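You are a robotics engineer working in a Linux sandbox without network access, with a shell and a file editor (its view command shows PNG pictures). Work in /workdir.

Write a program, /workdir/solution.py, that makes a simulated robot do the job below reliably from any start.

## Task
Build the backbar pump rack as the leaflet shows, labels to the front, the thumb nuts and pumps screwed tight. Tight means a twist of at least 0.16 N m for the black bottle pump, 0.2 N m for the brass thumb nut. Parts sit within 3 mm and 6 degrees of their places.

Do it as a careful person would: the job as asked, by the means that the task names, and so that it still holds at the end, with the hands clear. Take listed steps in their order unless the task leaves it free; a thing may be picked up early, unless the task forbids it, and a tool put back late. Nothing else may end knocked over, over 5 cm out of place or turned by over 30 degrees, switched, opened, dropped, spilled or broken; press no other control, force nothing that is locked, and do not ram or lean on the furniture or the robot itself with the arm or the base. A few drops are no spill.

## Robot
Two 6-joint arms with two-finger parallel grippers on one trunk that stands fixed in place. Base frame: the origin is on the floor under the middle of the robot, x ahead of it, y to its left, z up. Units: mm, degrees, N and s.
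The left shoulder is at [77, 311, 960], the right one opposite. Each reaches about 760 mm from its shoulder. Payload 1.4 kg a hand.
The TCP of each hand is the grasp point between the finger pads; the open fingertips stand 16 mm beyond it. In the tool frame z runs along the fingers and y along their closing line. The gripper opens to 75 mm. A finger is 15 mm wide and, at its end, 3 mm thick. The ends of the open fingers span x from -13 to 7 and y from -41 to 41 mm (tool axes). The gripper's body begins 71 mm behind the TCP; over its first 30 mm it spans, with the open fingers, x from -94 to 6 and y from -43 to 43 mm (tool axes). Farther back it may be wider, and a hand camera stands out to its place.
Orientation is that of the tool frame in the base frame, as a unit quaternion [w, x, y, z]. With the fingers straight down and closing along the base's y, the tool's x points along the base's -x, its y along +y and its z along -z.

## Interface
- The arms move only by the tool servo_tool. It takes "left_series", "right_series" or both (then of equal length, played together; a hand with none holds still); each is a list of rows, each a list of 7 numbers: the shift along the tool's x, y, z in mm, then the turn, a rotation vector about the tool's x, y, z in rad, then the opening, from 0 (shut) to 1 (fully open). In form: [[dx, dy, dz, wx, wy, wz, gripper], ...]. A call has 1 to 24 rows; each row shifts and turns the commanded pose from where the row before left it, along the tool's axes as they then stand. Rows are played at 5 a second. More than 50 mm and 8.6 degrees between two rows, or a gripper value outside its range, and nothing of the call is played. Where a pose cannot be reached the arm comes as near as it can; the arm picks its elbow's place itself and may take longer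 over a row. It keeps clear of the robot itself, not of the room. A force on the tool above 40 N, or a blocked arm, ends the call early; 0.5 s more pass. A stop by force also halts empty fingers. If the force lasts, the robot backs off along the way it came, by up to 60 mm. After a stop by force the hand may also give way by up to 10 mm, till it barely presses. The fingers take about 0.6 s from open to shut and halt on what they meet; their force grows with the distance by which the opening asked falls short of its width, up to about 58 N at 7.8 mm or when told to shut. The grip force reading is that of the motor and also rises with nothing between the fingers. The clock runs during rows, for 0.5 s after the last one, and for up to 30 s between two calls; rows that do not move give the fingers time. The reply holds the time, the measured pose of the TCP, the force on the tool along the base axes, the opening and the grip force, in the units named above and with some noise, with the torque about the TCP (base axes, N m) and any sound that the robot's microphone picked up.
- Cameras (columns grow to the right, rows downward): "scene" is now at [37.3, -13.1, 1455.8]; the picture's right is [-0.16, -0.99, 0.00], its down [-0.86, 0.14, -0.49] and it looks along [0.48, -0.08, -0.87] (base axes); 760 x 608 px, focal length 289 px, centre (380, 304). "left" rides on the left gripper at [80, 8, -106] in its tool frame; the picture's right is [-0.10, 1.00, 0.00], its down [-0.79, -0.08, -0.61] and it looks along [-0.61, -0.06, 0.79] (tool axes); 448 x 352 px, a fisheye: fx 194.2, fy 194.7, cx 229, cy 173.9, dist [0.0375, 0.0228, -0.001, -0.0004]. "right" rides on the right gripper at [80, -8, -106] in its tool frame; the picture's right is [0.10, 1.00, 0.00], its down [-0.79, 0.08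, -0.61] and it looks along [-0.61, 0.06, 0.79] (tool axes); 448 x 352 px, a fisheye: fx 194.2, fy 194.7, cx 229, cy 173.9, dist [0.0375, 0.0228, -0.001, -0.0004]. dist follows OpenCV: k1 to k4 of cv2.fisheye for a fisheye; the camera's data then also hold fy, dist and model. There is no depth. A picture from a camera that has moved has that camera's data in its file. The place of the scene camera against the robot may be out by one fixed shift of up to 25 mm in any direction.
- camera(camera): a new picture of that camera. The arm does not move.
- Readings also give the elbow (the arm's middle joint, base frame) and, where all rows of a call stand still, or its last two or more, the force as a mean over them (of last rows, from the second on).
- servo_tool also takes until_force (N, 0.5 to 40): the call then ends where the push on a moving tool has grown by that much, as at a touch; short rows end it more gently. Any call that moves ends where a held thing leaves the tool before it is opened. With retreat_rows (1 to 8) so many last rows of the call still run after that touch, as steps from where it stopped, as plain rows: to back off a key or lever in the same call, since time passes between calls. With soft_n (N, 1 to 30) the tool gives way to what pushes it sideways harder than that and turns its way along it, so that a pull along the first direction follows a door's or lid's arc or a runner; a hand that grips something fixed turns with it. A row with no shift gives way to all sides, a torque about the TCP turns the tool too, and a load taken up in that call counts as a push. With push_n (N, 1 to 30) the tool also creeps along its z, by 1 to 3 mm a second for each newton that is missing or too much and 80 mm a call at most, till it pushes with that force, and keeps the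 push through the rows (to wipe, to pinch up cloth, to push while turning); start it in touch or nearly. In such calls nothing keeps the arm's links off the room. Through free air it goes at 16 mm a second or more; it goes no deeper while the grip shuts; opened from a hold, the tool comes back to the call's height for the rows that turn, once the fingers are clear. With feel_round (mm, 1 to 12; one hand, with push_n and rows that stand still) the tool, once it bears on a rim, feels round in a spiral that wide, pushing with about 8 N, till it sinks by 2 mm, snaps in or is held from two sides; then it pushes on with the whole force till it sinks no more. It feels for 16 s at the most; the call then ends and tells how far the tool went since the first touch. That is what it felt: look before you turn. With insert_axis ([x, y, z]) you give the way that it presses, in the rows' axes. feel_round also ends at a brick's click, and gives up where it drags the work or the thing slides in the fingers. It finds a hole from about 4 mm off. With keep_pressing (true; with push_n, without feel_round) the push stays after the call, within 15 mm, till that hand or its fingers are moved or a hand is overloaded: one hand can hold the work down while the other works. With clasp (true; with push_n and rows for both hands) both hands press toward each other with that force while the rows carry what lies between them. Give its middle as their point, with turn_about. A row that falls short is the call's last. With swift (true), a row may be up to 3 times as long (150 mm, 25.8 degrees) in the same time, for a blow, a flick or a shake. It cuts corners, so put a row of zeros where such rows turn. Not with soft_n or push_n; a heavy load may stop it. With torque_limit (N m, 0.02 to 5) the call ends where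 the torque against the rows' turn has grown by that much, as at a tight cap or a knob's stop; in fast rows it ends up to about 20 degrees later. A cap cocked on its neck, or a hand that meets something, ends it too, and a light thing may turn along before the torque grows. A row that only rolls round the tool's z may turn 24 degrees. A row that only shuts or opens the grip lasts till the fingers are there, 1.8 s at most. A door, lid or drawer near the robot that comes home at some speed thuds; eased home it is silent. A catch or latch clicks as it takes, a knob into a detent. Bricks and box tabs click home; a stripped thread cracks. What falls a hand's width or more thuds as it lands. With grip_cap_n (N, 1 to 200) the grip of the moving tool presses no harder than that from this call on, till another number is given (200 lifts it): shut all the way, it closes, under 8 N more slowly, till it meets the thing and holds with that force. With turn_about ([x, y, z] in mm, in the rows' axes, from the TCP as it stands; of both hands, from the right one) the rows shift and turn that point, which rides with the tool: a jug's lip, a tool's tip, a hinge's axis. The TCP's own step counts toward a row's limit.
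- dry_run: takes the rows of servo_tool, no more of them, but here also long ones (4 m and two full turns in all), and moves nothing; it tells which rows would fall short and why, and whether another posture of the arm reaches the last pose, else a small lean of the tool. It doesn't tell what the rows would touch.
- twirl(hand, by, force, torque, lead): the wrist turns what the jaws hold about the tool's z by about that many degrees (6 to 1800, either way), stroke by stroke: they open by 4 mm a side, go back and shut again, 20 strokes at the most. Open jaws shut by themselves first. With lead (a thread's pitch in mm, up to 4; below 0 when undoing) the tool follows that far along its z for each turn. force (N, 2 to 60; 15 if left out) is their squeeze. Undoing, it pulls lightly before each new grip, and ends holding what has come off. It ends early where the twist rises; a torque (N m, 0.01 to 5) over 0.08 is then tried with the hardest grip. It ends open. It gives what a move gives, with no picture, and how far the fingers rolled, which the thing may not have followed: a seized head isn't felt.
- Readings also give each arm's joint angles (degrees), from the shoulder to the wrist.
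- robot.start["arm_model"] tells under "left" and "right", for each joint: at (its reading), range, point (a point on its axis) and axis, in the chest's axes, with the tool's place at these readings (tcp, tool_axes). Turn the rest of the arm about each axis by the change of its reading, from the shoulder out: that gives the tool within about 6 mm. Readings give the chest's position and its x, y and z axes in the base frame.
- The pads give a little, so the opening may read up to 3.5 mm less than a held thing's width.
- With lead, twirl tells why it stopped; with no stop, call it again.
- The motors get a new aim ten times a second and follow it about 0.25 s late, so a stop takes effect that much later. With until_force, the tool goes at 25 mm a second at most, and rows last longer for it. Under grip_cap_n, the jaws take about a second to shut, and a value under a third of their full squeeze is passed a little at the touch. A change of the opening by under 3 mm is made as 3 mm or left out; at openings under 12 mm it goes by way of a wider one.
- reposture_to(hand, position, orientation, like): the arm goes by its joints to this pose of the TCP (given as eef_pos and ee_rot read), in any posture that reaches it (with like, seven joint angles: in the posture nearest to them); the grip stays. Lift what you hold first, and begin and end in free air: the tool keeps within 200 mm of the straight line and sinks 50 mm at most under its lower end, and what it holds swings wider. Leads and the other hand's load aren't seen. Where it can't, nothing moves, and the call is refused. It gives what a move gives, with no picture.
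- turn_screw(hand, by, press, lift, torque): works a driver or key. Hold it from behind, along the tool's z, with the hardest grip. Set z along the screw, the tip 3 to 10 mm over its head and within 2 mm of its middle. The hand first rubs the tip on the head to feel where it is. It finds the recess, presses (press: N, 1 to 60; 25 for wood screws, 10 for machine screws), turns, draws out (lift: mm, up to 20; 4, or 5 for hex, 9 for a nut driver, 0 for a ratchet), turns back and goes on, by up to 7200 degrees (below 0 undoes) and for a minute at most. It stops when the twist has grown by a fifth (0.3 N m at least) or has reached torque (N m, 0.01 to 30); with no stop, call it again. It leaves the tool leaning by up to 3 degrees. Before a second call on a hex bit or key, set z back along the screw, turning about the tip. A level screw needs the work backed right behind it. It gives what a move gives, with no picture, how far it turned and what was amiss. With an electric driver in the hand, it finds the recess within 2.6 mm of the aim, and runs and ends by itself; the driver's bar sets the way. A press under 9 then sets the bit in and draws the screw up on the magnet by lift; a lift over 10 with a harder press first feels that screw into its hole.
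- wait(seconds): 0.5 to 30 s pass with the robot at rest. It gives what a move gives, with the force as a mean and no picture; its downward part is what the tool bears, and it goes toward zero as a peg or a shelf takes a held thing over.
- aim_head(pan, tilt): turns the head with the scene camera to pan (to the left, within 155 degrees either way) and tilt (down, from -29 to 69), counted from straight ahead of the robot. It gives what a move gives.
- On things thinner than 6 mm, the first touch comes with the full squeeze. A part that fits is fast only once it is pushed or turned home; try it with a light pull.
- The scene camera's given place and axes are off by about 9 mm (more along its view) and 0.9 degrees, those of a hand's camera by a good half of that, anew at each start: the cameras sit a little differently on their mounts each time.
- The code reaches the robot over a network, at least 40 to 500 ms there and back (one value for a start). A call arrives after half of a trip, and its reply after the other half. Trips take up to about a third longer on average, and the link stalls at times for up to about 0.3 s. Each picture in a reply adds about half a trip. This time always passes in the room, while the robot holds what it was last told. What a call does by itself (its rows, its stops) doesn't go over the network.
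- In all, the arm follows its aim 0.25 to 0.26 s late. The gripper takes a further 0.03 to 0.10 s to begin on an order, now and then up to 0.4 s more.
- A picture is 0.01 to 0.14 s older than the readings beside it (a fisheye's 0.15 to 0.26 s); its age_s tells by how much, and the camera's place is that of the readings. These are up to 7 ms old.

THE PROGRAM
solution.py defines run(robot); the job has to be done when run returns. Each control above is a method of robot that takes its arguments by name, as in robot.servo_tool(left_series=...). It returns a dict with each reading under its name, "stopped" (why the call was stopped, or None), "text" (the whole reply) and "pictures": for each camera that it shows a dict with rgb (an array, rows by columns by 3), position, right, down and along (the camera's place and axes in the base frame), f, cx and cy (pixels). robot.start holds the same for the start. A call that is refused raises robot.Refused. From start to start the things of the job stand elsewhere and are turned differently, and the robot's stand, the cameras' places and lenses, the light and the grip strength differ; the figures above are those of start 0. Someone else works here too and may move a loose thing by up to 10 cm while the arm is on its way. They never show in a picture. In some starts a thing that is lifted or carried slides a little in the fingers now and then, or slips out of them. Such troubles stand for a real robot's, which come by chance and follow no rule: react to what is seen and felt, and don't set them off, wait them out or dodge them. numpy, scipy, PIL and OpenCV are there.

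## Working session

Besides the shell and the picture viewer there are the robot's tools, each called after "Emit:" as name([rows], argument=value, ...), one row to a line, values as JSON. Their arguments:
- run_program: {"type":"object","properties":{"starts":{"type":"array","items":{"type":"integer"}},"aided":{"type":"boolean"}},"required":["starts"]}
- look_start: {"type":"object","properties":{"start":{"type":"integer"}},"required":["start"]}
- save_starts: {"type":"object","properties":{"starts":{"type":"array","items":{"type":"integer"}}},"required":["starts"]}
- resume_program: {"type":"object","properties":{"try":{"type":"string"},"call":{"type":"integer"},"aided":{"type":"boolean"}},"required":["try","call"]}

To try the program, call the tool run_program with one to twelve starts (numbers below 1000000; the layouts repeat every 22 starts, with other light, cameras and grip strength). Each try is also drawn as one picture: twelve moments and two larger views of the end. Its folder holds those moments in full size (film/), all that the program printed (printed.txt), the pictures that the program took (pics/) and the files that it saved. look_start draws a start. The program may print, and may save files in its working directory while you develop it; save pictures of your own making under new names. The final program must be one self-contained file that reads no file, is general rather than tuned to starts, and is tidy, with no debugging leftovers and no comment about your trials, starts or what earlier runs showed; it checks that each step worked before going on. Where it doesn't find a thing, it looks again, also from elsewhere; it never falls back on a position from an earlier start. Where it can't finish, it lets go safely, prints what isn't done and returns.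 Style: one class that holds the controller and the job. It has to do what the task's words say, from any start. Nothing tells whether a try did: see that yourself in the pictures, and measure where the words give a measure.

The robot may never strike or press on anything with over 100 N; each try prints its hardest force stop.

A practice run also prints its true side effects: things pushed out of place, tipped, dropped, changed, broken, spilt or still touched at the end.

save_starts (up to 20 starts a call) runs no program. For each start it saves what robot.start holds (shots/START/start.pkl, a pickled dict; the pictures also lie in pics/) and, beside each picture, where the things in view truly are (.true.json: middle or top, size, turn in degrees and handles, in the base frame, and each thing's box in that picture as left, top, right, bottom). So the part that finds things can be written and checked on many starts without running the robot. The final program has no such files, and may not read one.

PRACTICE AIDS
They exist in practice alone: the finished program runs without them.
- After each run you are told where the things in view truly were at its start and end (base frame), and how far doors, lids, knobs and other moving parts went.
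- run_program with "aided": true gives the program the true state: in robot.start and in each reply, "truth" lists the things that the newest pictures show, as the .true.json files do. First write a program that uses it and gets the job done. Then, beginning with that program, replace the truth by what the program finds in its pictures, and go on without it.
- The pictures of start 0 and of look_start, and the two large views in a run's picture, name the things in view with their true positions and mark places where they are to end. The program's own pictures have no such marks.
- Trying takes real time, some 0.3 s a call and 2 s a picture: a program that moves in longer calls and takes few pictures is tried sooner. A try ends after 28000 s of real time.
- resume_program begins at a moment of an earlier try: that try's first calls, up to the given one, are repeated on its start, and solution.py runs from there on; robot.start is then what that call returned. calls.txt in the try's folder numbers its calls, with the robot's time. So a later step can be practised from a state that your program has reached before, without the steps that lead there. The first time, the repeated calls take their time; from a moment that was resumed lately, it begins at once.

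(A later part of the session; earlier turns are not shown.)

Emit:
run_program(starts=[100,101,102,103,104,105,106,107,108,109,110,111], aided=false)

```text
start 100: the program ran to its end; ended at 2053 s after 900 calls; force stops 0; side effects: none; picture: runs/045_start100/film.png
truly, at the start (base frame, mm): purple backbar bottle middle [662.0, 368.0, 801.0], turned 113.0 degrees; purple name tag middle [346.0, 48.0, 763.0], turned -89.0 degrees; orange backbar bottle middle [304.0, 422.0, 801.0], turned 61.0 degrees; orange name tag middle [347.0, -24.0, 763.0], turned -89.0 degrees; green backbar bottle middle [347.0, 213.0, 801.0], turned 163.0 degrees; green name tag middle [345.0, 120.0, 763.0], turned -89.0 degrees; white keeper plate middle [467.0, -127.0, 756.0], turned -7.0 degrees; black drip pan middle [509.0, -344.0, 748.0], turned -6.0 degrees; steel drip grate middle [507.0, -252.0, 752.0], turned -6.0 degrees; black bottle pump middle [379.0, 348.0, 816.0], turned -90.0 degrees; black bottle pump middle [454.0, 348.0, 816.0], turned -90.0 degrees; black bottle pump middle [529.0, 348.0, 816.0], turned -90.0 degrees; brass thumb nut middle [292.0, -115.0, 746.0], turned 21.0 degrees; brass thumb nut middle [344.0, -269.0, 746.0], turned -55.0 degrees; wooden tag holder middle [346.0, 48.0, 748.0], turned -89.0 degrees; steel pump rack middle [474.0, 65.0, 801.0], turned -90.0 degrees
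truly, at the end (base frame, mm): purple backbar bottle middle [516.0, 137.0, 809.0], turned 91.0 degrees; purple name tag middle [408.0, 138.0, 766.0], turned -89.0 degrees; orange backbar bottle middle [516.0, 65.0, 809.0], turned -89.0 degrees; orange name tag middle [408.0, 66.0, 766.0], turned -90.0 degrees; green backbar bottle middle [516.0, -7.0, 809.0], turned 89.0 degrees; green name tag middle [408.0, -6.0, 766.0], turned -89.0 degrees; white keeper plate middle [516.0, 65.0, 850.0], turned 90.0 degrees; black drip pan middle [451.0, 66.0, 756.0], turned 90.0 degrees; steel drip grate middle [453.0, 67.0, 764.0], turned 90.0 degrees; black bottle pump middle [510.0, -7.0, 831.0], turned -93.0 degrees; black bottle pump middle [510.0, 65.0, 831.0], turned -88.0 degrees; black bottle pump middle [510.0, 137.0, 831.0], turned -87.0 degrees; brass thumb nut middle [516.0, 188.0, 859.0], turned 152.0 degrees; brass thumb nut middle [516.0, -58.0, 859.0], turned -125.0 degrees; small yellow t-shirt middle [438.0, 658.0, 770.0], its own corners (two of the hem, then the upper outer ends) [[422.0, 693.0, 748.0], [420.0, 666.0, 741.0], [352.0, 601.0, 741.0], [538.0, 687.0, 741.0]], the middle of its top edge [463.0, 616.0, 741.0], 21% lying open
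The rack is built.

start 101: the program ran to its end; ended at 2013 s after 1062 calls; force stops 0; side effects: none; picture: runs/045_start101/film.png
truly, at the start (base frame, mm): purple backbar bottle middle [581.0, 200.0, 801.0], turned -176.0 degrees; purple name tag middle [378.0, 48.0, 763.0], turned -81.0 degrees; orange backbar bottle middle [753.0, 249.0, 801.0], turned -90.0 degrees; orange name tag middle [389.0, -23.0, 763.0], turned -81.0 degrees; green backbar bottle middle [356.0, 267.0, 801.0], turned 14.0 degrees; green name tag middle [366.0, 119.0, 763.0], turned -81.0 degrees; white keeper plate middle [511.0, -185.0, 756.0], turned 2.0 degrees; black drip pan middle [549.0, -311.0, 748.0], turned -170.0 degrees; steel drip grate middle [559.0, -389.0, 752.0], turned -180.0 degrees; black bottle pump middle [429.0, 298.0, 816.0], turned -90.0 degrees; black bottle pump middle [504.0, 298.0, 816.0], turned -90.0 degrees; black bottle pump middle [579.0, 298.0, 816.0], turned -90.0 degrees; brass thumb nut middle [345.0, -233.0, 746.0], turned 2.0 degrees; brass thumb nut middle [399.0, -274.0, 746.0], turned -88.0 degrees; wooden tag holder middle [378.0, 48.0, 748.0], turned -81.0 degrees; steel pump rack middle [524.0, 15.0, 801.0], turned -90.0 degrees
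truly, at the end (base frame, mm): purple backbar bottle middle [565.0, 86.0, 809.0], turned 91.0 degrees; purple name tag middle [456.0, 86.0, 766.0], turned -91.0 degrees; orange backbar bottle middle [564.0, 14.0, 809.0], turned -89.0 degrees; orange name tag middle [456.0, 15.0, 766.0], turned -90.0 degrees; green backbar bottle middle [564.0, -58.0, 809.0], turned -89.0 degrees; green name tag middle [456.0, -58.0, 766.0], turned -90.0 degrees; white keeper plate middle [564.0, 14.0, 850.0], turned 90.0 degrees; black drip pan middle [499.0, 16.0, 756.0], turned -91.0 degrees; steel drip grate middle [500.0, 16.0, 764.0], turned -91.0 degrees; black bottle pump middle [558.0, -58.0, 830.0], turned -91.0 degrees; black bottle pump middle [558.0, 14.0, 830.0], turned -90.0 degrees; black bottle pump middle [559.0, 86.0, 830.0], turned -91.0 degrees; brass thumb nut middle [565.0, 137.0, 859.0], turned 82.0 degrees; brass thumb nut middle [563.0, -109.0, 859.0], turned -21.0 degrees; small yellow t-shirt middle [488.0, 608.0, 770.0], its own corners (two of the hem, then the upper outer ends) [[472.0, 643.0, 748.0], [470.0, 616.0, 741.0], [402.0, 551.0, 741.0], [588.0, 637.0, 741.0]], the middle of its top edge [513.0, 566.0, 741.0], 21% lying open
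The rack is built.

start 102: the program ran to its end; ended at 2226 s after 1031 calls; force stops 0; side effects: none; picture: runs/045_start102/film.png
truly, at the start (base frame, mm): purple backbar bottle middle [466.0, 207.0, 801.0], turned -9.0 degrees; purple name tag middle [364.0, 46.0, 763.0], turned -102.0 degrees; orange backbar bottle middle [715.0, 301.0, 801.0], turned 113.0 degrees; orange name tag middle [348.0, -25.0, 763.0], turned -102.0 degrees; green backbar bottle middle [380.0, 232.0, 801.0], turned 73.0 degrees; green name tag middle [379.0, 116.0, 763.0], turned -102.0 degrees; white keeper plate middle [454.0, -184.0, 756.0], turned 1.0 degrees; black drip pan middle [530.0, -260.0, 748.0], turned 1.0 degrees; steel drip grate middle [511.0, -330.0, 752.0], turned -1.0 degrees; black bottle pump middle [429.0, 298.0, 816.0], turned -90.0 degrees; black bottle pump middle [504.0, 298.0, 816.0], turned -90.0 degrees; black bottle pump middle [579.0, 298.0, 816.0], turned -90.0 degrees; brass thumb nut middle [393.0, -270.0, 746.0], turned 151.0 degrees; brass thumb nut middle [361.0, -322.0, 746.0], turned -102.0 degrees; wooden tag holder middle [364.0, 46.0, 748.0], turned -102.0 degrees; wooden plate rest middle [454.0, -184.0, 747.0], turned -89.0 degrees
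truly, at the end (base frame, mm): purple backbar bottle middle [566.0, 86.0, 809.0], turned -89.0 degrees; purple name tag middle [458.0, 87.0, 766.0], turned -91.0 degrees; orange backbar bottle middle [565.0, 14.0, 809.0], turned 91.0 degrees; orange name tag middle [457.0, 16.0, 766.0], turned -90.0 degrees; green backbar bottle middle [565.0, -57.0, 809.0], turned 91.0 degrees; green name tag middle [456.0, -57.0, 766.0], turned -90.0 degrees; white keeper plate middle [565.0, 13.0, 850.0], turned 90.0 degrees; black drip pan middle [501.0, 16.0, 756.0], turned 89.0 degrees; steel drip grate middle [502.0, 14.0, 764.0], turned 89.0 degrees; black bottle pump middle [559.0, -57.0, 830.0], turned -91.0 degrees; black bottle pump middle [559.0, 14.0, 830.0], turned -90.0 degrees; black bottle pump middle [560.0, 86.0, 830.0], turned -91.0 degrees; brass thumb nut middle [566.0, 137.0, 859.0], turned -154.0 degrees; brass thumb nut middle [565.0, -109.0, 859.0], turned -20.0 degrees; small yellow t-shirt middle [488.0, 608.0, 770.0], its own corners (two of the hem, then the upper outer ends) [[472.0, 643.0, 748.0], [470.0, 616.0, 741.0], [402.0, 551.0, 741.0], [588.0, 637.0, 741.0]], the middle of its top edge [513.0, 566.0, 741.0], 21% lying open
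The rack is built.

start 103: the program ran to its end; ended at 1935 s after 929 calls; force stops 0; side effects: none; picture: runs/045_start103/film.png
truly, at the start (base frame, mm): purple backbar bottle middle [331.0, 429.0, 801.0], turned -5.0 degrees; purple name tag middle [301.0, 26.0, 763.0], turned -85.0 degrees; orange backbar bottle middle [407.0, 430.0, 801.0], turned -135.0 degrees; orange name tag middle [308.0, -46.0, 763.0], turned -85.0 degrees; green backbar bottle middle [667.0, 410.0, 801.0], turned -57.0 degrees; green name tag middle [294.0, 98.0, 763.0], turned -85.0 degrees; white keeper plate middle [435.0, -134.0, 756.0], turned 2.0 degrees; black drip pan middle [583.0, -218.0, 748.0], turned 4.0 degrees; steel drip grate middle [454.0, -300.0, 752.0], turned 178.0 degrees; black bottle pump middle [379.0, 348.0, 816.0], turned -90.0 degrees; black bottle pump middle [454.0, 348.0, 816.0], turned -90.0 degrees; black bottle pump middle [529.0, 348.0, 816.0], turned -90.0 degrees; brass thumb nut middle [449.0, -235.0, 746.0], turned 111.0 degrees; brass thumb nut middle [361.0, -226.0, 746.0], turned -82.0 degrees; wooden tag holder middle [301.0, 26.0, 748.0], turned -85.0 degrees; wooden plate rest middle [435.0, -134.0, 747.0], turned -88.0 degrees
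truly, at the end (base frame, mm): purple backbar bottle middle [516.0, 137.0, 809.0], turned -89.0 degrees; purple name tag middle [407.0, 136.0, 766.0], turned -90.0 degrees; orange backbar bottle middle [516.0, 65.0, 809.0], turned 91.0 degrees; orange name tag middle [408.0, 65.0, 766.0], turned -90.0 degrees; green backbar bottle middle [516.0, -7.0, 809.0], turned -89.0 degrees; green name tag middle [407.0, -8.0, 766.0], turned -90.0 degrees; white keeper plate middle [516.0, 65.0, 850.0], turned 90.0 degrees; black drip pan middle [451.0, 66.0, 756.0], turned 90.0 degrees; steel drip grate middle [452.0, 66.0, 764.0], turned -90.0 degrees; black bottle pump middle [510.0, 137.0, 831.0], turned -88.0 degrees; black bottle pump middle [510.0, -8.0, 830.0], turned -87.0 degrees; black bottle pump middle [510.0, 65.0, 830.0], turned -90.0 degrees; brass thumb nut middle [516.0, 188.0, 859.0], turned 176.0 degrees; brass thumb nut middle [515.0, -58.0, 859.0], turned 7.0 degrees; small yellow t-shirt middle [438.0, 658.0, 770.0], its own corners (two of the hem, then the upper outer ends) [[422.0, 693.0, 748.0], [420.0, 666.0, 741.0], [352.0, 601.0, 741.0], [538.0, 687.0, 741.0]], the middle of its top edge [463.0, 616.0, 741.0], 21% lying open
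The rack is built.

start 104: the program ran to its end; ended at 1648 s after 835 calls; force stops 0; side effects: none; picture: runs/045_start104/film.png
truly, at the start (base frame, mm): purple backbar bottle middle [514.0, 430.0, 801.0], turned 11.0 degrees; purple name tag middle [343.0, 79.0, 763.0], turned -86.0 degrees; orange backbar bottle middle [604.0, 343.0, 801.0], turned 55.0 degrees; orange name tag middle [349.0, 7.0, 763.0], turned -86.0 degrees; green backbar bottle middle [317.0, 288.0, 801.0], turned -98.0 degrees; green name tag middle [338.0, 151.0, 763.0], turned -86.0 degrees; white keeper plate middle [440.0, -119.0, 756.0], turned -1.0 degrees; black drip pan middle [473.0, -224.0, 748.0], turned 0.0 degrees; steel drip grate middle [518.0, -309.0, 752.0], turned 4.0 degrees; black bottle pump middle [379.0, 348.0, 816.0], turned -90.0 degrees; black bottle pump middle [454.0, 348.0, 816.0], turned -90.0 degrees; black bottle pump middle [529.0, 348.0, 816.0], turned -90.0 degrees; brass thumb nut middle [329.0, -187.0, 746.0], turned -64.0 degrees; brass thumb nut middle [285.0, -184.0, 746.0], turned -87.0 degrees; wooden tag holder middle [343.0, 79.0, 748.0], turned -86.0 degrees; wooden plate rest middle [440.0, -119.0, 747.0], turned -91.0 degrees
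truly, at the end (base frame, mm): purple backbar bottle middle [516.0, 137.0, 809.0], turned -89.0 degrees; purple name tag middle [408.0, 137.0, 766.0], turned -91.0 degrees; orange backbar bottle middle [515.0, 65.0, 809.0], turned 91.0 degrees; orange name tag middle [407.0, 65.0, 766.0], turned -91.0 degrees; green backbar bottle middle [515.0, -8.0, 809.0], turned -91.0 degrees; green name tag middle [407.0, -7.0, 766.0], turned -91.0 degrees; white keeper plate middle [515.0, 64.0, 850.0], turned -91.0 degrees; black drip pan middle [450.0, 65.0, 756.0], turned 90.0 degrees; steel drip grate middle [451.0, 64.0, 764.0], turned 90.0 degrees; black bottle pump middle [509.0, -8.0, 831.0], turned -91.0 degrees; black bottle pump middle [509.0, 64.0, 830.0], turned -89.0 degrees; black bottle pump middle [510.0, 136.0, 831.0], turned -89.0 degrees; brass thumb nut middle [516.0, 188.0, 859.0], turned 13.0 degrees; brass thumb nut middle [515.0, -58.0, 859.0], turned -167.0 degrees; small yellow t-shirt middle [438.0, 658.0, 770.0], its own corners (two of the hem, then the upper outer ends) [[422.0, 693.0, 748.0], [420.0, 666.0, 741.0], [352.0, 601.0, 741.0], [538.0, 687.0, 741.0]], the middle of its top edge [463.0, 616.0, 741.0], 21% lying open
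The rack is built.

start 105: the program ran to its end; ended at 1952 s after 935 calls; force stops 0; side effects: none; picture: runs/045_start105/film.png
truly, at the start (base frame, mm): purple backbar bottle middle [583.0, 177.0, 801.0], turned -85.0 degrees; purple name tag middle [386.0, 25.0, 763.0], turned -96.0 degrees; orange backbar bottle middle [663.0, 290.0, 801.0], turned -178.0 degrees; orange name tag middle [378.0, -46.0, 763.0], turned -96.0 degrees; green backbar bottle middle [355.0, 264.0, 801.0], turned -76.0 degrees; green name tag middle [394.0, 97.0, 763.0], turned -96.0 degrees; white keeper plate middle [509.0, -238.0, 756.0], turned 1.0 degrees; black drip pan middle [530.0, -303.0, 748.0], turned 0.0 degrees; steel drip grate middle [547.0, -389.0, 752.0], turned -15.0 degrees; black bottle pump middle [429.0, 248.0, 816.0], turned -90.0 degrees; black bottle pump middle [504.0, 248.0, 816.0], turned -90.0 degrees; black bottle pump middle [579.0, 248.0, 816.0], turned -90.0 degrees; brass thumb nut middle [369.0, -180.0, 746.0], turned -119.0 degrees; brass thumb nut middle [419.0, -388.0, 746.0], turned -94.0 degrees; wooden tag holder middle [386.0, 25.0, 748.0], turned -96.0 degrees; small yellow t-shirt middle [488.0, 558.0, 770.0], its own corners (two of the hem, then the upper outer ends) [[472.0, 593.0, 748.0], [470.0, 566.0, 741.0], [402.0, 501.0, 741.0], [588.0, 587.0, 741.0]], the middle of its top edge [513.0, 516.0, 741.0], 21% lying open
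truly, at the end (base frame, mm): purple backbar bottle middle [565.0, 38.0, 809.0], turned -88.0 degrees; purple name tag middle [457.0, 37.0, 766.0], turned -89.0 degrees; orange backbar bottle middle [565.0, -34.0, 809.0], turned 92.0 degrees; orange name tag middle [457.0, -35.0, 766.0], turned -89.0 degrees; green backbar bottle middle [566.0, -106.0, 809.0], turned -88.0 degrees; green name tag middle [457.0, -107.0, 766.0], turned -89.0 degrees; white keeper plate middle [566.0, -35.0, 850.0], turned 91.0 degrees; black drip pan middle [500.0, -34.0, 756.0], turned 91.0 degrees; steel drip grate middle [501.0, -33.0, 764.0], turned 91.0 degrees; black bottle pump middle [560.0, -107.0, 830.0], turned -89.0 degrees; black bottle pump middle [559.0, -35.0, 831.0], turned -89.0 degrees; black bottle pump middle [559.0, 37.0, 831.0], turned -86.0 degrees; brass thumb nut middle [564.0, 89.0, 859.0], turned -82.0 degrees; brass thumb nut middle [566.0, -157.0, 859.0], turned -169.0 degrees; small yellow t-shirt middle [488.0, 558.0, 770.0], its own corners (two of the hem, then the upper outer ends) [[472.0, 593.0, 748.0], [470.0, 566.0, 741.0], [402.0, 501.0, 741.0], [588.0, 587.0, 741.0]], the middle of its top edge [513.0, 516.0, 741.0], 21% lying open
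The rack is built.

start 106: the program ran to its end; ended at 1960 s after 982 calls; force stops 0; side effects: none; picture: runs/045_start106/film.png
truly, at the start (base frame, mm): purple backbar bottle middle [676.0, -77.0, 801.0], turned -148.0 degrees; purple name tag middle [408.0, -282.0, 763.0], turned -149.0 degrees; orange backbar bottle middle [664.0, -308.0, 801.0], turned -120.0 degrees; orange name tag middle [346.0, -318.0, 763.0], turned -149.0 degrees; green backbar bottle middle [524.0, -146.0, 801.0], turned -10.0 degrees; green name tag middle [470.0, -245.0, 763.0], turned -149.0 degrees; white keeper plate middle [346.0, -510.0, 756.0], turned -44.0 degrees; black drip pan middle [272.0, -609.0, 748.0], turned -19.0 degrees; steel drip grate middle [189.0, -693.0, 752.0], turned 140.0 degrees; black bottle pump middle [620.0, -128.0, 816.0], turned -135.0 degrees; black bottle pump middle [673.0, -181.0, 816.0], turned -135.0 degrees; black bottle pump middle [726.0, -234.0, 816.0], turned -135.0 degrees; brass thumb nut middle [197.0, -498.0, 746.0], turned -149.0 degrees; brass thumb nut middle [143.0, -480.0, 746.0], turned -151.0 degrees; wooden tag holder middle [408.0, -282.0, 748.0], turned -149.0 degrees; wooden plate rest middle [346.0, -510.0, 747.0], turned -134.0 degrees
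truly, at the end (base frame, mm): purple backbar bottle middle [568.0, -374.0, 809.0], turned -134.0 degrees; purple name tag middle [491.0, -298.0, 766.0], turned -135.0 degrees; orange backbar bottle middle [517.0, -425.0, 809.0], turned -134.0 degrees; orange name tag middle [440.0, -349.0, 766.0], turned -135.0 degrees; green backbar bottle middle [466.0, -476.0, 809.0], turned -134.0 degrees; green name tag middle [390.0, -399.0, 766.0], turned -135.0 degrees; white keeper plate middle [516.0, -425.0, 850.0], turned 45.0 degrees; black drip pan middle [472.0, -378.0, 756.0], turned 45.0 degrees; steel drip grate middle [472.0, -380.0, 764.0], turned -135.0 degrees; black bottle pump middle [462.0, -471.0, 830.0], turned -137.0 degrees; black bottle pump middle [513.0, -421.0, 830.0], turned -137.0 degrees; black bottle pump middle [564.0, -370.0, 830.0], turned -136.0 degrees; brass thumb nut middle [604.0, -338.0, 859.0], turned 170.0 degrees; brass thumb nut middle [429.0, -512.0, 859.0], turned 176.0 degrees; wooden plate rest middle [346.0, -510.0, 747.0], turned -134.0 degrees; steel pump rack middle [486.0, -394.0, 801.0], turned -135.0 degrees
The rack is built.

start 107: the program ran to its end; ended at 2065 s after 1045 calls; force stops 0; side effects: none; picture: runs/045_start107/film.png
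truly, at the start (base frame, mm): purple backbar bottle middle [369.0, 326.0, 801.0], turned -84.0 degrees; purple name tag middle [367.0, 119.0, 763.0], turned -88.0 degrees; orange backbar bottle middle [571.0, 299.0, 801.0], turned -115.0 degrees; orange name tag middle [369.0, 47.0, 763.0], turned -88.0 degrees; green backbar bottle middle [595.0, 465.0, 801.0], turned -82.0 degrees; green name tag middle [364.0, 191.0, 763.0], turned -88.0 degrees; white keeper plate middle [511.0, -62.0, 756.0], turned -1.0 degrees; black drip pan middle [544.0, -142.0, 748.0], turned -9.0 degrees; steel drip grate middle [523.0, -239.0, 752.0], turned 7.0 degrees; black bottle pump middle [429.0, 398.0, 816.0], turned -90.0 degrees; black bottle pump middle [504.0, 398.0, 816.0], turned -90.0 degrees; black bottle pump middle [579.0, 398.0, 816.0], turned -90.0 degrees; brass thumb nut middle [384.0, -142.0, 746.0], turned 130.0 degrees; brass thumb nut middle [382.0, -211.0, 746.0], turned 167.0 degrees; wooden tag holder middle [367.0, 119.0, 748.0], turned -88.0 degrees; wooden plate rest middle [511.0, -62.0, 747.0], turned -91.0 degrees
truly, at the end (base frame, mm): purple backbar bottle middle [566.0, 187.0, 809.0], turned -88.0 degrees; purple name tag middle [458.0, 187.0, 766.0], turned -90.0 degrees; orange backbar bottle middle [566.0, 115.0, 809.0], turned -89.0 degrees; orange name tag middle [458.0, 114.0, 766.0], turned -90.0 degrees; green backbar bottle middle [566.0, 43.0, 809.0], turned -89.0 degrees; green name tag middle [459.0, 43.0, 766.0], turned -90.0 degrees; white keeper plate middle [565.0, 115.0, 850.0], turned -90.0 degrees; black drip pan middle [502.0, 116.0, 756.0], turned 90.0 degrees; steel drip grate middle [502.0, 119.0, 764.0], turned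 91.0 degrees; black bottle pump middle [560.0, 43.0, 831.0], turned -87.0 degrees; black bottle pump middle [560.0, 115.0, 830.0], turned -91.0 degrees; black bottle pump middle [560.0, 187.0, 831.0], turned -89.0 degrees; brass thumb nut middle [566.0, 238.0, 859.0], turned -132.0 degrees; brass thumb nut middle [566.0, -8.0, 859.0], turned -177.0 degrees; small yellow t-shirt middle [488.0, 708.0, 770.0], its own corners (two of the hem, then the upper outer ends) [[472.0, 743.0, 748.0], [470.0, 716.0, 741.0], [402.0, 651.0, 741.0], [588.0, 737.0, 741.0]], the middle of its top edge [513.0, 666.0, 741.0], 21% lying open
The rack is built.

start 108: the program ran to its end; ended at 3039 s after 1600 calls; force stops 0; side effects: none; picture: runs/045_start108/film.png
truly, at the start (base frame, mm): purple backbar bottle middle [474.0, 313.0, 801.0], turned 58.0 degrees; purple name tag middle [365.0, 104.0, 763.0], turned -93.0 degrees; orange backbar bottle middle [520.0, 482.0, 801.0], turned 161.0 degrees; orange name tag middle [361.0, 32.0, 763.0], turned -93.0 degrees; green backbar bottle middle [692.0, 420.0, 801.0], turned -9.0 degrees; green name tag middle [369.0, 176.0, 763.0], turned -93.0 degrees; white keeper plate middle [500.0, -72.0, 756.0], turned 3.0 degrees; black drip pan middle [644.0, -149.0, 748.0], turned -177.0 degrees; steel drip grate middle [633.0, -231.0, 752.0], turned 6.0 degrees; black bottle pump middle [429.0, 398.0, 816.0], turned -90.0 degrees; black bottle pump middle [504.0, 398.0, 816.0], turned -90.0 degrees; black bottle pump middle [579.0, 398.0, 816.0], turned -90.0 degrees; brass thumb nut middle [400.0, -149.0, 746.0], turned -141.0 degrees; brass thumb nut middle [446.0, -275.0, 746.0], turned 35.0 degrees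; small yellow t-shirt middle [488.0, 708.0, 770.0], its own corners (two of the hem, then the upper outer ends) [[472.0, 743.0, 748.0], [470.0, 716.0, 741.0], [402.0, 651.0, 741.0], [588.0, 737.0, 741.0]], the middle of its top edge [513.0, 666.0, 741.0], 21% lying open
truly, at the end (base frame, mm): purple backbar bottle middle [566.0, 187.0, 809.0], turned 90.0 degrees; purple name tag middle [458.0, 187.0, 766.0], turned -90.0 degrees; orange backbar bottle middle [567.0, 115.0, 809.0], turned 90.0 degrees; orange name tag middle [458.0, 115.0, 766.0], turned -90.0 degrees; green backbar bottle middle [566.0, 43.0, 809.0], turned -88.0 degrees; green name tag middle [458.0, 43.0, 766.0], turned -90.0 degrees; white keeper plate middle [566.0, 116.0, 850.0], turned -90.0 degrees; black drip pan middle [500.0, 116.0, 756.0], turned -90.0 degrees; steel drip grate middle [502.0, 119.0, 764.0], turned 90.0 degrees; black bottle pump middle [560.0, 43.0, 831.0], turned -87.0 degrees; black bottle pump middle [561.0, 115.0, 831.0], turned -89.0 degrees; black bottle pump middle [560.0, 187.0, 831.0], turned -90.0 degrees; brass thumb nut middle [566.0, 238.0, 859.0], turned -51.0 degrees; brass thumb nut middle [566.0, -8.0, 859.0], turned 33.0 degrees; small yellow t-shirt middle [488.0, 708.0, 770.0], its own corners (two of the hem, then the upper outer ends) [[472.0, 743.0, 748.0], [470.0, 716.0, 741.0], [402.0, 651.0, 741.0], [588.0, 737.0, 741.0]], the middle of its top edge [513.0, 666.0, 741.0], 21% lying open
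The rack is built.

start 109: the program ran to its end; ended at 2141 s after 999 calls; force stops 0; side effects: none; picture: runs/045_start109/film.png
truly, at the start (base frame, mm): purple backbar bottle middle [595.0, 276.0, 801.0], turned 6.0 degrees; purple name tag middle [412.0, 28.0, 763.0], turned -92.0 degrees; orange backbar bottle middle [516.0, 114.0, 801.0], turned -28.0 degrees; orange name tag middle [409.0, -44.0, 763.0], turned -92.0 degrees; green backbar bottle middle [596.0, 119.0, 801.0], turned 66.0 degrees; green name tag middle [415.0, 100.0, 763.0], turned -92.0 degrees; white keeper plate middle [459.0, -263.0, 756.0], turned 0.0 degrees; black drip pan middle [549.0, -378.0, 748.0], turned -3.0 degrees; steel drip grate middle [503.0, -485.0, 752.0], turned 159.0 degrees; black bottle pump middle [429.0, 198.0, 816.0], turned -90.0 degrees; black bottle pump middle [504.0, 198.0, 816.0], turned -90.0 degrees; black bottle pump middle [579.0, 198.0, 816.0], turned -90.0 degrees; brass thumb nut middle [409.0, -325.0, 746.0], turned 45.0 degrees; brass thumb nut middle [357.0, -434.0, 746.0], turned 60.0 degrees; small yellow t-shirt middle [488.0, 508.0, 770.0], its own corners (two of the hem, then the upper outer ends) [[472.0, 543.0, 748.0], [470.0, 516.0, 741.0], [402.0, 451.0, 741.0], [588.0, 537.0, 741.0]], the middle of its top edge [513.0, 466.0, 741.0], 21% lying open; wooden plate rest middle [459.0, -263.0, 747.0], turned -90.0 degrees
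truly, at the end (base frame, mm): purple backbar bottle middle [566.0, -13.0, 809.0], turned -89.0 degrees; purple name tag middle [458.0, -13.0, 766.0], turned -91.0 degrees; orange backbar bottle middle [565.0, -85.0, 809.0], turned -89.0 degrees; orange name tag middle [457.0, -84.0, 766.0], turned -90.0 degrees; green backbar bottle middle [565.0, -157.0, 809.0], turned 91.0 degrees; green name tag middle [457.0, -156.0, 766.0], turned -90.0 degrees; white keeper plate middle [565.0, -86.0, 850.0], turned 89.0 degrees; black drip pan middle [501.0, -84.0, 756.0], turned 89.0 degrees; steel drip grate middle [502.0, -83.0, 764.0], turned -91.0 degrees; black bottle pump middle [559.0, -157.0, 830.0], turned -91.0 degrees; black bottle pump middle [559.0, -85.0, 830.0], turned -89.0 degrees; black bottle pump middle [560.0, -13.0, 831.0], turned -89.0 degrees; brass thumb nut middle [566.0, 38.0, 859.0], turned 121.0 degrees; brass thumb nut middle [565.0, -208.0, 859.0], turned 95.0 degrees; small yellow t-shirt middle [488.0, 508.0, 770.0], its own corners (two of the hem, then the upper outer ends) [[472.0, 543.0, 748.0], [470.0, 516.0, 741.0], [402.0, 451.0, 741.0], [588.0, 537.0, 741.0]], the middle of its top edge [513.0, 466.0, 741.0], 21% lying open; folded yellow t-shirt middle [455.0, 770.0, 771.0], turned -179.0 degrees
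The rack is built.

start 110: the program ran to its end; ended at 2581 s after 1261 calls; force stops 0; side effects: none; picture: runs/045_start110/film.png
truly, at the start (base frame, mm): purple backbar bottle middle [518.0, 163.0, 801.0], turned 148.0 degrees; purple name tag middle [405.0, 32.0, 763.0], turned -95.0 degrees; orange backbar bottle middle [572.0, 326.0, 801.0], turned -89.0 degrees; orange name tag middle [399.0, -40.0, 763.0], turned -95.0 degrees; green backbar bottle middle [749.0, 290.0, 801.0], turned 25.0 degrees; green name tag middle [411.0, 104.0, 763.0], turned -95.0 degrees; white keeper plate middle [549.0, -238.0, 756.0], turned -1.0 degrees; black drip pan middle [632.0, -324.0, 748.0], turned 3.0 degrees; steel drip grate middle [608.0, -409.0, 752.0], turned -10.0 degrees; black bottle pump middle [479.0, 248.0, 816.0], turned -90.0 degrees; black bottle pump middle [554.0, 248.0, 816.0], turned -90.0 degrees; black bottle pump middle [629.0, 248.0, 816.0], turned -90.0 degrees; brass thumb nut middle [400.0, -163.0, 746.0], turned -78.0 degrees; brass thumb nut middle [444.0, -368.0, 746.0], turned -118.0 degrees; wooden tag holder middle [405.0, 32.0, 748.0], turned -95.0 degrees; small yellow t-shirt middle [538.0, 558.0, 770.0], its own corners (two of the hem, then the upper outer ends) [[522.0, 593.0, 748.0], [520.0, 566.0, 741.0], [452.0, 501.0, 741.0], [638.0, 587.0, 741.0]], the middle of its top edge [563.0, 516.0, 741.0], 21% lying open
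truly, at the end (base frame, mm): purple backbar bottle middle [615.0, 37.0, 809.0], turned 91.0 degrees; purple name tag middle [507.0, 37.0, 766.0], turned -90.0 degrees; orange backbar bottle middle [615.0, -35.0, 809.0], turned -89.0 degrees; orange name tag middle [507.0, -35.0, 766.0], turned -90.0 degrees; green backbar bottle middle [614.0, -107.0, 809.0], turned -89.0 degrees; green name tag middle [506.0, -107.0, 766.0], turned -90.0 degrees; white keeper plate middle [615.0, -36.0, 850.0], turned 90.0 degrees; black drip pan middle [550.0, -34.0, 756.0], turned 89.0 degrees; steel drip grate middle [551.0, -34.0, 764.0], turned 89.0 degrees; black bottle pump middle [608.0, -107.0, 831.0], turned -90.0 degrees; black bottle pump middle [609.0, -35.0, 830.0], turned -90.0 degrees; black bottle pump middle [609.0, 37.0, 830.0], turned -90.0 degrees; brass thumb nut middle [615.0, 88.0, 859.0], turned -97.0 degrees; brass thumb nut middle [614.0, -158.0, 859.0], turned 169.0 degrees; small yellow t-shirt middle [538.0, 558.0, 770.0], its own corners (two of the hem, then the upper outer ends) [[522.0, 593.0, 748.0], [520.0, 566.0, 741.0], [452.0, 501.0, 741.0], [638.0, 587.0, 741.0]], the middle of its top edge [563.0, 516.0, 741.0], 21% lying open
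The rack is built.

start 111: the program ran to its end; ended at 1749 s after 830 calls; force stops 0; side effects: none; picture: runs/045_start111/film.png
truly, at the start (base frame, mm): purple backbar bottle middle [544.0, 145.0, 801.0], turned -5.0 degrees; purple name tag middle [352.0, 23.0, 763.0], turned -97.0 degrees; orange backbar bottle middle [641.0, 284.0, 801.0], turned -100.0 degrees; orange name tag middle [343.0, -48.0, 763.0], turned -97.0 degrees; green backbar bottle middle [446.0, 326.0, 801.0], turned -152.0 degrees; green name tag middle [360.0, 95.0, 763.0], turned -97.0 degrees; white keeper plate middle [421.0, -215.0, 756.0], turned -2.0 degrees; black drip pan middle [566.0, -313.0, 748.0], turned 2.0 degrees; steel drip grate middle [507.0, -420.0, 752.0], turned -7.0 degrees; black bottle pump middle [379.0, 248.0, 816.0], turned -90.0 degrees; black bottle pump middle [454.0, 248.0, 816.0], turned -90.0 degrees; black bottle pump middle [529.0, 248.0, 816.0], turned -90.0 degrees; brass thumb nut middle [301.0, -325.0, 746.0], turned -99.0 degrees; brass thumb nut middle [356.0, -314.0, 746.0], turned -72.0 degrees; wooden plate rest middle [421.0, -215.0, 747.0], turned -92.0 degrees; wooden tag holder middle [352.0, 23.0, 748.0], turned -97.0 degrees
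truly, at the end (base frame, mm): purple backbar bottle middle [514.0, 38.0, 809.0], turned -88.0 degrees; purple name tag middle [406.0, 37.0, 766.0], turned -90.0 degrees; orange backbar bottle middle [515.0, -35.0, 809.0], turned -88.0 degrees; orange name tag middle [407.0, -36.0, 766.0], turned -90.0 degrees; green backbar bottle middle [515.0, -106.0, 809.0], turned 92.0 degrees; green name tag middle [407.0, -107.0, 766.0], turned -90.0 degrees; white keeper plate middle [516.0, -35.0, 850.0], turned 90.0 degrees; black drip pan middle [449.0, -35.0, 756.0], turned 90.0 degrees; steel drip grate middle [449.0, -36.0, 764.0], turned 90.0 degrees; black bottle pump middle [508.0, 37.0, 831.0], turned -90.0 degrees; black bottle pump middle [509.0, -35.0, 830.0], turned -88.0 degrees; black bottle pump middle [509.0, -106.0, 831.0], turned -91.0 degrees; brass thumb nut middle [516.0, -157.0, 859.0], turned -121.0 degrees; brass thumb nut middle [514.0, 89.0, 859.0], turned 14.0 degrees; small yellow t-shirt middle [438.0, 558.0, 770.0], its own corners (two of the hem, then the upper outer ends) [[422.0, 593.0, 748.0], [420.0, 566.0, 741.0], [352.0, 501.0, 741.0], [538.0, 587.0, 741.0]], the middle of its top edge [463.0, 516.0, 741.0], 21% lying open; folded yellow t-shirt middle [405.0, 820.0, 771.0], turned -179.0 degrees
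The rack is built.
```

```bash
cd /workdir && ls runs/045_start107 runs/045_start107/film | head -60; ls runs/045_start107/pics | tail -5; cat runs/045_start107/printed.txt; for s in 100 101 102 103 104 105 106 107 108 109 110 111; do echo "== $s"; cat runs/045_start$s/printed.txt | head -20; done
```

```text
runs/045_start107:
calls.txt
film
film.png
pics
printed.txt
solution.py

runs/045_start107/film:
00_0s.png
01_47s.png
02_131s.png
03_206s.png
04_326s.png
05_505s.png
06_700s.png
07_919s.png
08_1132s.png
09_1397s.png
10_1723s.png
11_2065s.png
983_right.png
986_right.json
986_right.png
995_right.json
995_right.png
The rack is built.
== 100
The rack is built.
== 101
The rack is built.
== 102
The rack is built.
== 103
The rack is built.
== 104
The rack is built.
== 105
The rack is built.
== 106
The rack is built.
== 107
The rack is built.
== 108
The rack is built.
== 109
The rack is built.
== 110
The rack is built.
== 111
The rack is built.
```

View /workdir/runs/045_start107/film.png

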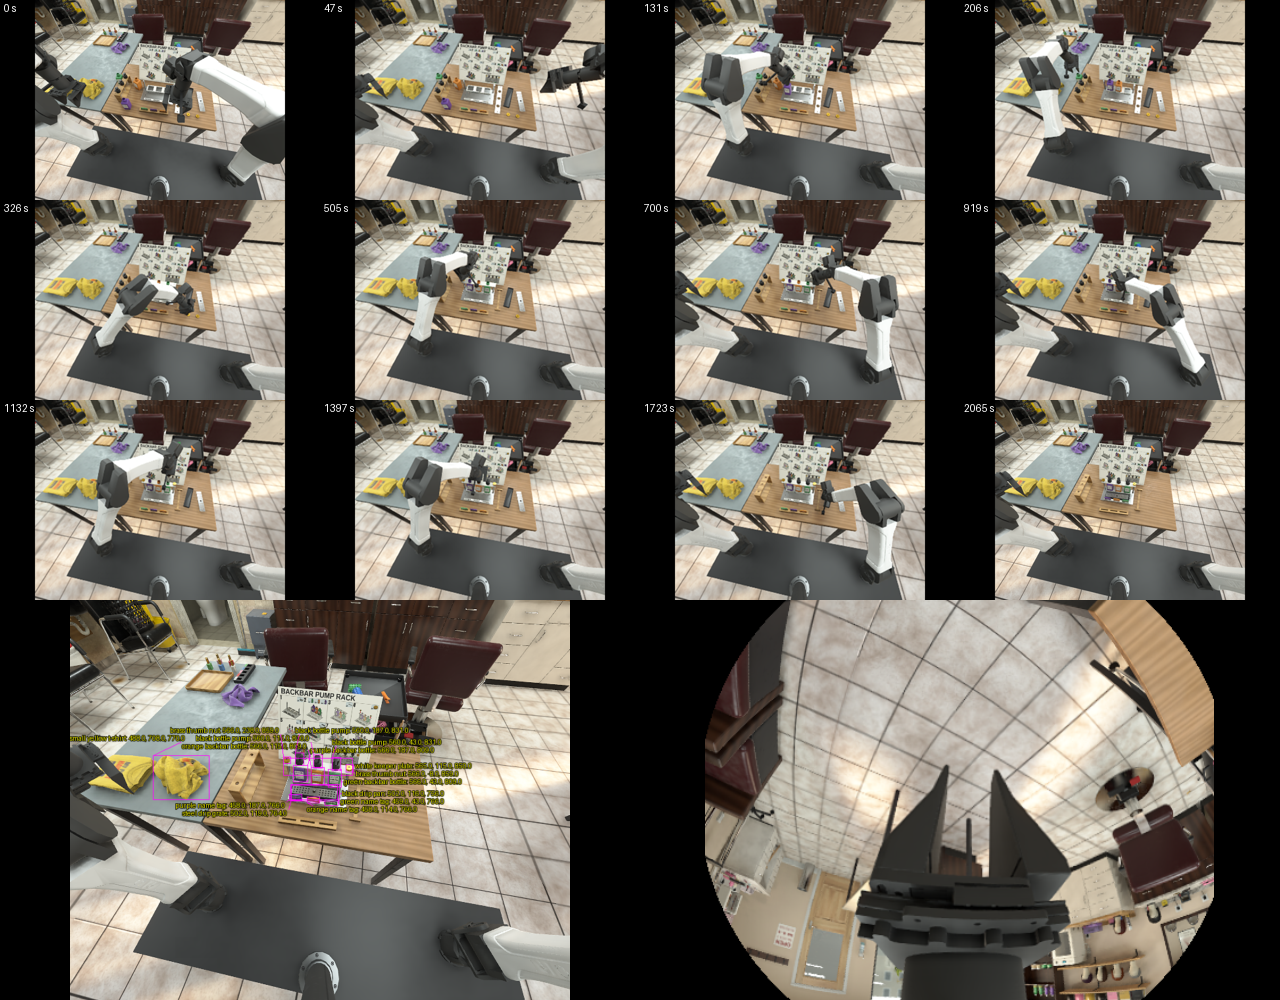

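```bash
cd /workdir && grep -n -i "grate" solution.py | head -60
```

```text
517:def grate_shape():
543:          "grate": grate_shape(), "stand": stand_shape(), "leaflet": leaflet_shape(),
1060:    "grate": Handling("grate", [Hold((0, 0, 22.5), ROUND, 12.4, 16)], 25, 13.6, 1.7, 40),
1068:VIVID = {"bottle": 0.25, "keeper": 1.0, "nut": 0.35, "pump": 0.2, "pan": 1.0, "grate": 0.1, "tag": 0.1}
1124:            (["grate"], "pan", shift(z=2) @ EITHER_WAY),
1601:        for name in ("pan", "grate"):
2219:        if name in ("keeper", "pan", "grate"):
```

```bash
cd /workdir && sed -n 495,548p solution.py && sed -n 1030,1135p solution.py
```

```text
def nut_shape():
    shape = Shape("brass").rod(0, 0, (5, 13), 12.9).rod(0, 0, (0, 5), 7, rims=(0,))
    return shape.rim(0, 0, 13, 3.05, sense=-1).rim(0, 0, 0, 3.05, face=-1, sense=-1)


def pump_shape():
    shape = Shape("black").rod(0, 0, (0, 17.8), 16).rod(0, 0, (19.5, 24.2), 9, rims=(1,))
    shape.rod(0, 0, (24.2, 33.4), 4.5, rims=()).rod(0, 0, (33.4, 42), 11.3)
    shape.trim = Shape("white").rod(0, 0, (-TUBE, -24), 2.3, rims=()).rod(0, 0, (-10, 0), 6.1, rims=())
    return shape.box((-27.7, -11), about(0, 7.6), (35.3, 41.6), radius=1).prism(0, 0, (-TUBE, 0), 2)


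def pan_shape():
    shape = Shape("black").outline(about(0, 48.6), about(0, 199), (0, 15.6), radius=1, corner=3)
    for side in (-1, 1):
        shape.block(about(side * 23, 2.6), about(0, 199), (0, 15.6))
        shape.block(about(0, 48.6), about(side * 98.2, 2.6), (0, 15.6))
    return shape.block(about(0, 46), about(0, 196), (0, 2))


def grate_shape():
    shape = Shape("grey").outline(about(0, 39.8), about(0, 187.6), (10.1, 10.1), axes=(0, 1), ends=(1,))
    return shape.block(about(0, 39.8), about(0, 187.6), (0, 10.1)).rod(0, 0, (10.1, 24.7), 6.2)


def stand_shape():
    shape = Shape("wood").box(about(0, 226), about(0, 46), (STAND_TOP - 5, STAND_TOP))
    for side in (-1, 1):
        shape.block(about(side * 109, 8), about(0, 46), (0, STAND_TOP - 5))
    return shape.block(about(0, 226), about(0, 46), (0, 6))


def rest_shape():
    shape = Shape("wood").block(about(0, 16), about(0, 186), (0, 5))
    for side in (-1, 1):
        shape.block(about(0, 46), about(side * 100, 14), (0, REST_TOP))
    return shape


def leaflet_shape():
    shape, tip = Shape("white").outline((0, 0), about(0, 421), (3, 306), axes=(1, 2)), turn(1, LEAFLET_LEAN)
    shape.samples[:, :12] = (shape.samples[:, :12].reshape(-1, 3) @ tip[:3, :3].T).reshape(-1, 12)
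    return shape.solid([(x, y, z) for x, z in ((0, 0), (153, 265), (160, 265), (160, 0)) for y in (-210, 210)])


SHAPES = {"rack": rack_shape(), "keeper": keeper_shape(), "pump": pump_shape(), "pan": pan_shape(),
          "grate": grate_shape(), "stand": stand_shape(), "leaflet": leaflet_shape(),
          "nut": nut_shape(),
          "holder": Shape("wood").box(about(0, 32), about(0, 224), (0, 16)),
          "deck": Shape().block((-95, 153), about(0, 886), (825, 862)),
          "rest": rest_shape(),
          **{f"{colour} bottle": bottle_shape(colour) for colour in COLOURS},
    """Rests with a part's axis level at a height, rolled about it."""
    return shift(z=height) @ turn(1, 90) @ turn(2, np.array(rolls, float)) @ shift(z=-middle)


def flipped(height, *axes):
    return [shift(z=height / 2) @ turn(axis, 180) @ shift(z=-height / 2) for axis in axes]


ALONG, SQUARE = (-90, 90), (-180, -90, 0, 90)
HANDLING = {
    "bottle": Handling("green bottle", [Hold((0, 0, 112), ROUND, 23, 22, past=4), Hold((0, 0, 112), ROUND, 23, 9, 6, past=4)],
                       30, BLOCK_TOP - BASE_TOP, 1.5, 45, fall=8, hiding=57, rests=lying(23.2, 58, SQUARE), twins=[turn(2, 90)],
                       relay_holds=[Hold((0, 0, z), SQUARE, 46.4, play, abs(z - 55) / 8 - play / 3 - past / 3, past=past)
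                                    for z in (20, 40, 60, 80) for play, past in ((9, 2), (18, 2), (9, -13))]
                       + [Hold((0, 0, 112), ROUND, 23, 9, 10, past=-3)]),
    "keeper": Handling("keeper", [Hold((0, y, z - abs(lean) / 7), ALONG, 40, 12, abs(y) / 25 + abs(lean) / 10 + 3 * (z - 7.2), lean)
                                  for y in (-108, -36, 0, 36, 108) for lean in (-15, -8, 0, 8, 15) for z in (7.2, 11)[:1 + (lean == 0)]],
                       25, STUD_TOP - POST_TOP, 1.1, 50, tilt=35, stands=False,
                       over=BASE_TOP + NECK_TOP - STUD_TOP, fall=7, aside=65, twins=flipped(PLATE, 1)),
    "nut": Handling("nut", [Hold((0, 0, 12.5), ROUND, 25.5, 16)], 25, STUD_TOP - POST_TOP - PLATE, 1.0, 50, stands=False,
                    short=1.1, slide=3.5, torque=0.32, pitch=1, turns=6.3, rests=[*flipped(13, 1), *lying(12.7, 9, ROUND[::4])],
                    relay_holds=[Hold((0, 0, z), ROUND, 25.5, play, 5 - play / 3) for z in (1.9, 9) for play in (7, 14)]),
    "pump": Handling("pump", [Hold((0, 0, 13.2), ROUND, 32, 16)], 12, NECK_TOP - COLLAR_SEAT, 1.2, 45, stands=False, tail=TUBE,
                     short=0.7, torque=0.27, pitch=3, turns=3, rests=lying(16, -10, (-120, 120)),
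                     relay_holds=[Hold((0, 0, 13.2), ROUND, 32, 7, 4), Hold((0, 0, 38), ROUND, 22.6, 12, 4)]
                     + [Hold((0, 0, z), ROUND, 4.6, 14, 4) for z in (-40, -80)]),
    "pan": Handling("pan", [Hold((0, side * 98.5, 14.7), (0, 180), 2.5, 9, 3) for side in (-1, 1)]
                    + [Hold((side * 23.2, y, 14.7), ALONG, 2.5, 9, abs(y) / 40) for side in (-1, 1) for y in (-60, -30, 0, 30, 60)]
                    + [Hold((0, y, 14.7), ALONG, 49, 9, abs(y) / 40 - 2) for y in (-70, -40, 0, 40, 70)], 25, 9, 1.7, 40,
                    fall=3, twins=flipped(15.6, 1)),
    "grate": Handling("grate", [Hold((0, 0, 22.5), ROUND, 12.4, 16)], 25, 13.6, 1.7, 40),
    "tag": Handling("green tag", [Hold((0, 0, 27), (0, 180), 50, 12), Hold((0, 0, 27), ALONG, 5, 12, 5),
                                  Hold((0, 0, 27), (0, 180), 50, 12, 6, past=-7.6)],
                    25, RAIL_TOP - BASE_TOP, 0.8, 25, stands=False, topples=True, rests=lying(2.3, 18, (0, 180)), twins=flipped(36, 0),
                    relay_holds=[Hold((x, 0, z), (0, 180), 50, 12, 1) for x in (-8.7, 0, 8.7) for z in (12, 24)]
                    + [Hold((x, y, 18), ALONG, 36, 12, 2, 90) for x in (-8.7, 8.7) for y in (-12, 12)]),
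}
# How much a part has to stand out by its colour where only some of its edges are seen.
VIVID = {"bottle": 0.25, "keeper": 1.0, "nut": 0.35, "pump": 0.2, "pan": 1.0, "grate": 0.1, "tag": 0.1}


def kind_of(name):
    return next(kind for kind in HANDLING if kind in name)


FIRST_TWIST = 45.0  # by which a thread is started
SHORTFALL = 2.0  # by which a tight pump stays short of where its thread took
RELAY_COST = 6.0  # what one more change of grip takes from a plan's worth
GRAZING_COST = 20.0  # and what it takes if a finger may brush something
STEP = 7.5  # between the grips round a part
RAISED = shift(z=8)  # open fingers go round a part this much higher, over its neighbours
# Turns of a nozzle from where it is reckoned, and their odds: a passing finger pushes it back rather than on.
NOZZLE_TURNS = np.arange(-180, 180, 4.0)
NOZZLE_ODDS = np.exp(-(NOZZLE_TURNS / 10) ** 2) - np.maximum(NOZZLE_TURNS / 50, -NOZZLE_TURNS / 15).clip(0, 4)
JITTER = (0.25, 0.25, 0.25, 0.05, 0.05, 0.05)  # how far one picture's camera may be from where it is reckoned
PLAY = (0.3, 0.3, 0.1, 0.05, 0.05, 0.15)  # how far a part may have shifted in the rack since the last picture
Plan = collections.namedtuple("Plan", "name hand grip width opening goal worth")


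def copy_of(part):
    return Part(part.name, part.shape, part.pose)


def landing_spots(how):
    """Where to try a part, ahead of and beside the middle of its place, the likeliest first.

    The camera judges distance worst, and a part that is pressed on a rim slides ahead by itself.
    """
    spots = grid(1.3 * np.arange(-3, 4), 1.0 * np.arange(-2, 3)) * max(how.slack, 1)
    spots = spots[np.argsort(np.linalg.norm(spots / [2.1, 1], axis=1) + 0.01 * spots[:, 0])]
    return np.r_[spots[:1], spots[:5], spots[:21]] - [how.short, 0]


def nozzle_zone(tool):
    """The angles from straight ahead between which a pump's nozzle is in the way of a closing finger."""
    return 1.37 * (180 - lean_of(tool)) - 14, 150


def first_grip(tools, pump):
    """The first of some tool poses, but for the last, at which the fingers close clear of a pump's nozzle."""
    ahead, (low, high) = (inverse(pump) @ tools[:-1])[:, :3, 2], nozzle_zone(tools[0])
    angle = np.abs(np.degrees(np.arctan2(ahead[:, 1], -ahead[:, 0])))
    return np.minimum(angle - low, high - angle).clip(0).argmin()


def assembly_steps():
    """For each step of the leaflet: the like parts that will do, the part that takes one, and its seats on that."""
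    row, any_way = list(zip(COLOURS, (PITCH, 0, -PITCH))), turn(2, np.arange(0, 360, 30))
    rolled = np.concatenate([shift(POCKET_X, 0, POST_TOP + roll / 4) @ turn(1, -roll) @ EITHER_WAY for roll in (0, 6)])
    return [*(([f"{colour} bottle"], "rack", shift(POCKET_X, y, BASE_TOP) @ EITHER_WAY) for colour, y in row),
            (["keeper"], "rack", rolled),
            *((["nut 1", "nut 2"], "rack", shift(POCKET_X, y, POST_TOP + PLATE) @ any_way) for y in (POST_Y, -POST_Y)),
            *((["pump 1", "pump 2", "pump 3"], f"{COLOURS[i]} bottle", flat_pose(0, 0, COLLAR_SEAT, -SHORTFALL)[None]) for i in (2, 1, 0)),
            (["pan"], "rack", shift(PAN_X, 0, BASE_TOP) @ EITHER_WAY),
            (["grate"], "pan", shift(z=2) @ EITHER_WAY),
            *(([f"{colour} tag"], "rack", shift(SLOT_X, y, BASE_TOP) @ EITHER_WAY) for colour, y in row)]


# ------------------------------------------------------------------ the robot

TABLE_HEIGHT = 740.0
PARKED = np.array([-60.0, 0, 88, 80, 90, 0])
WRIST_TINT = np.array([1.035, 1, 0.937])
# Where each hand takes its first pictures: bearing from the rack's, distance, height, azimuth, tilt, roll.
TOUR = ((45, 250, 270, -15, 5, 0), (38, 370, 270, -50, 35, 20), (28, 460, 280, -50, 50, -15),
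        (12, 445, 300, 10, 55, 25), (5, 340, 270, 35, 20, -20), (-14, 330, 260, 35, 10, 25),
```

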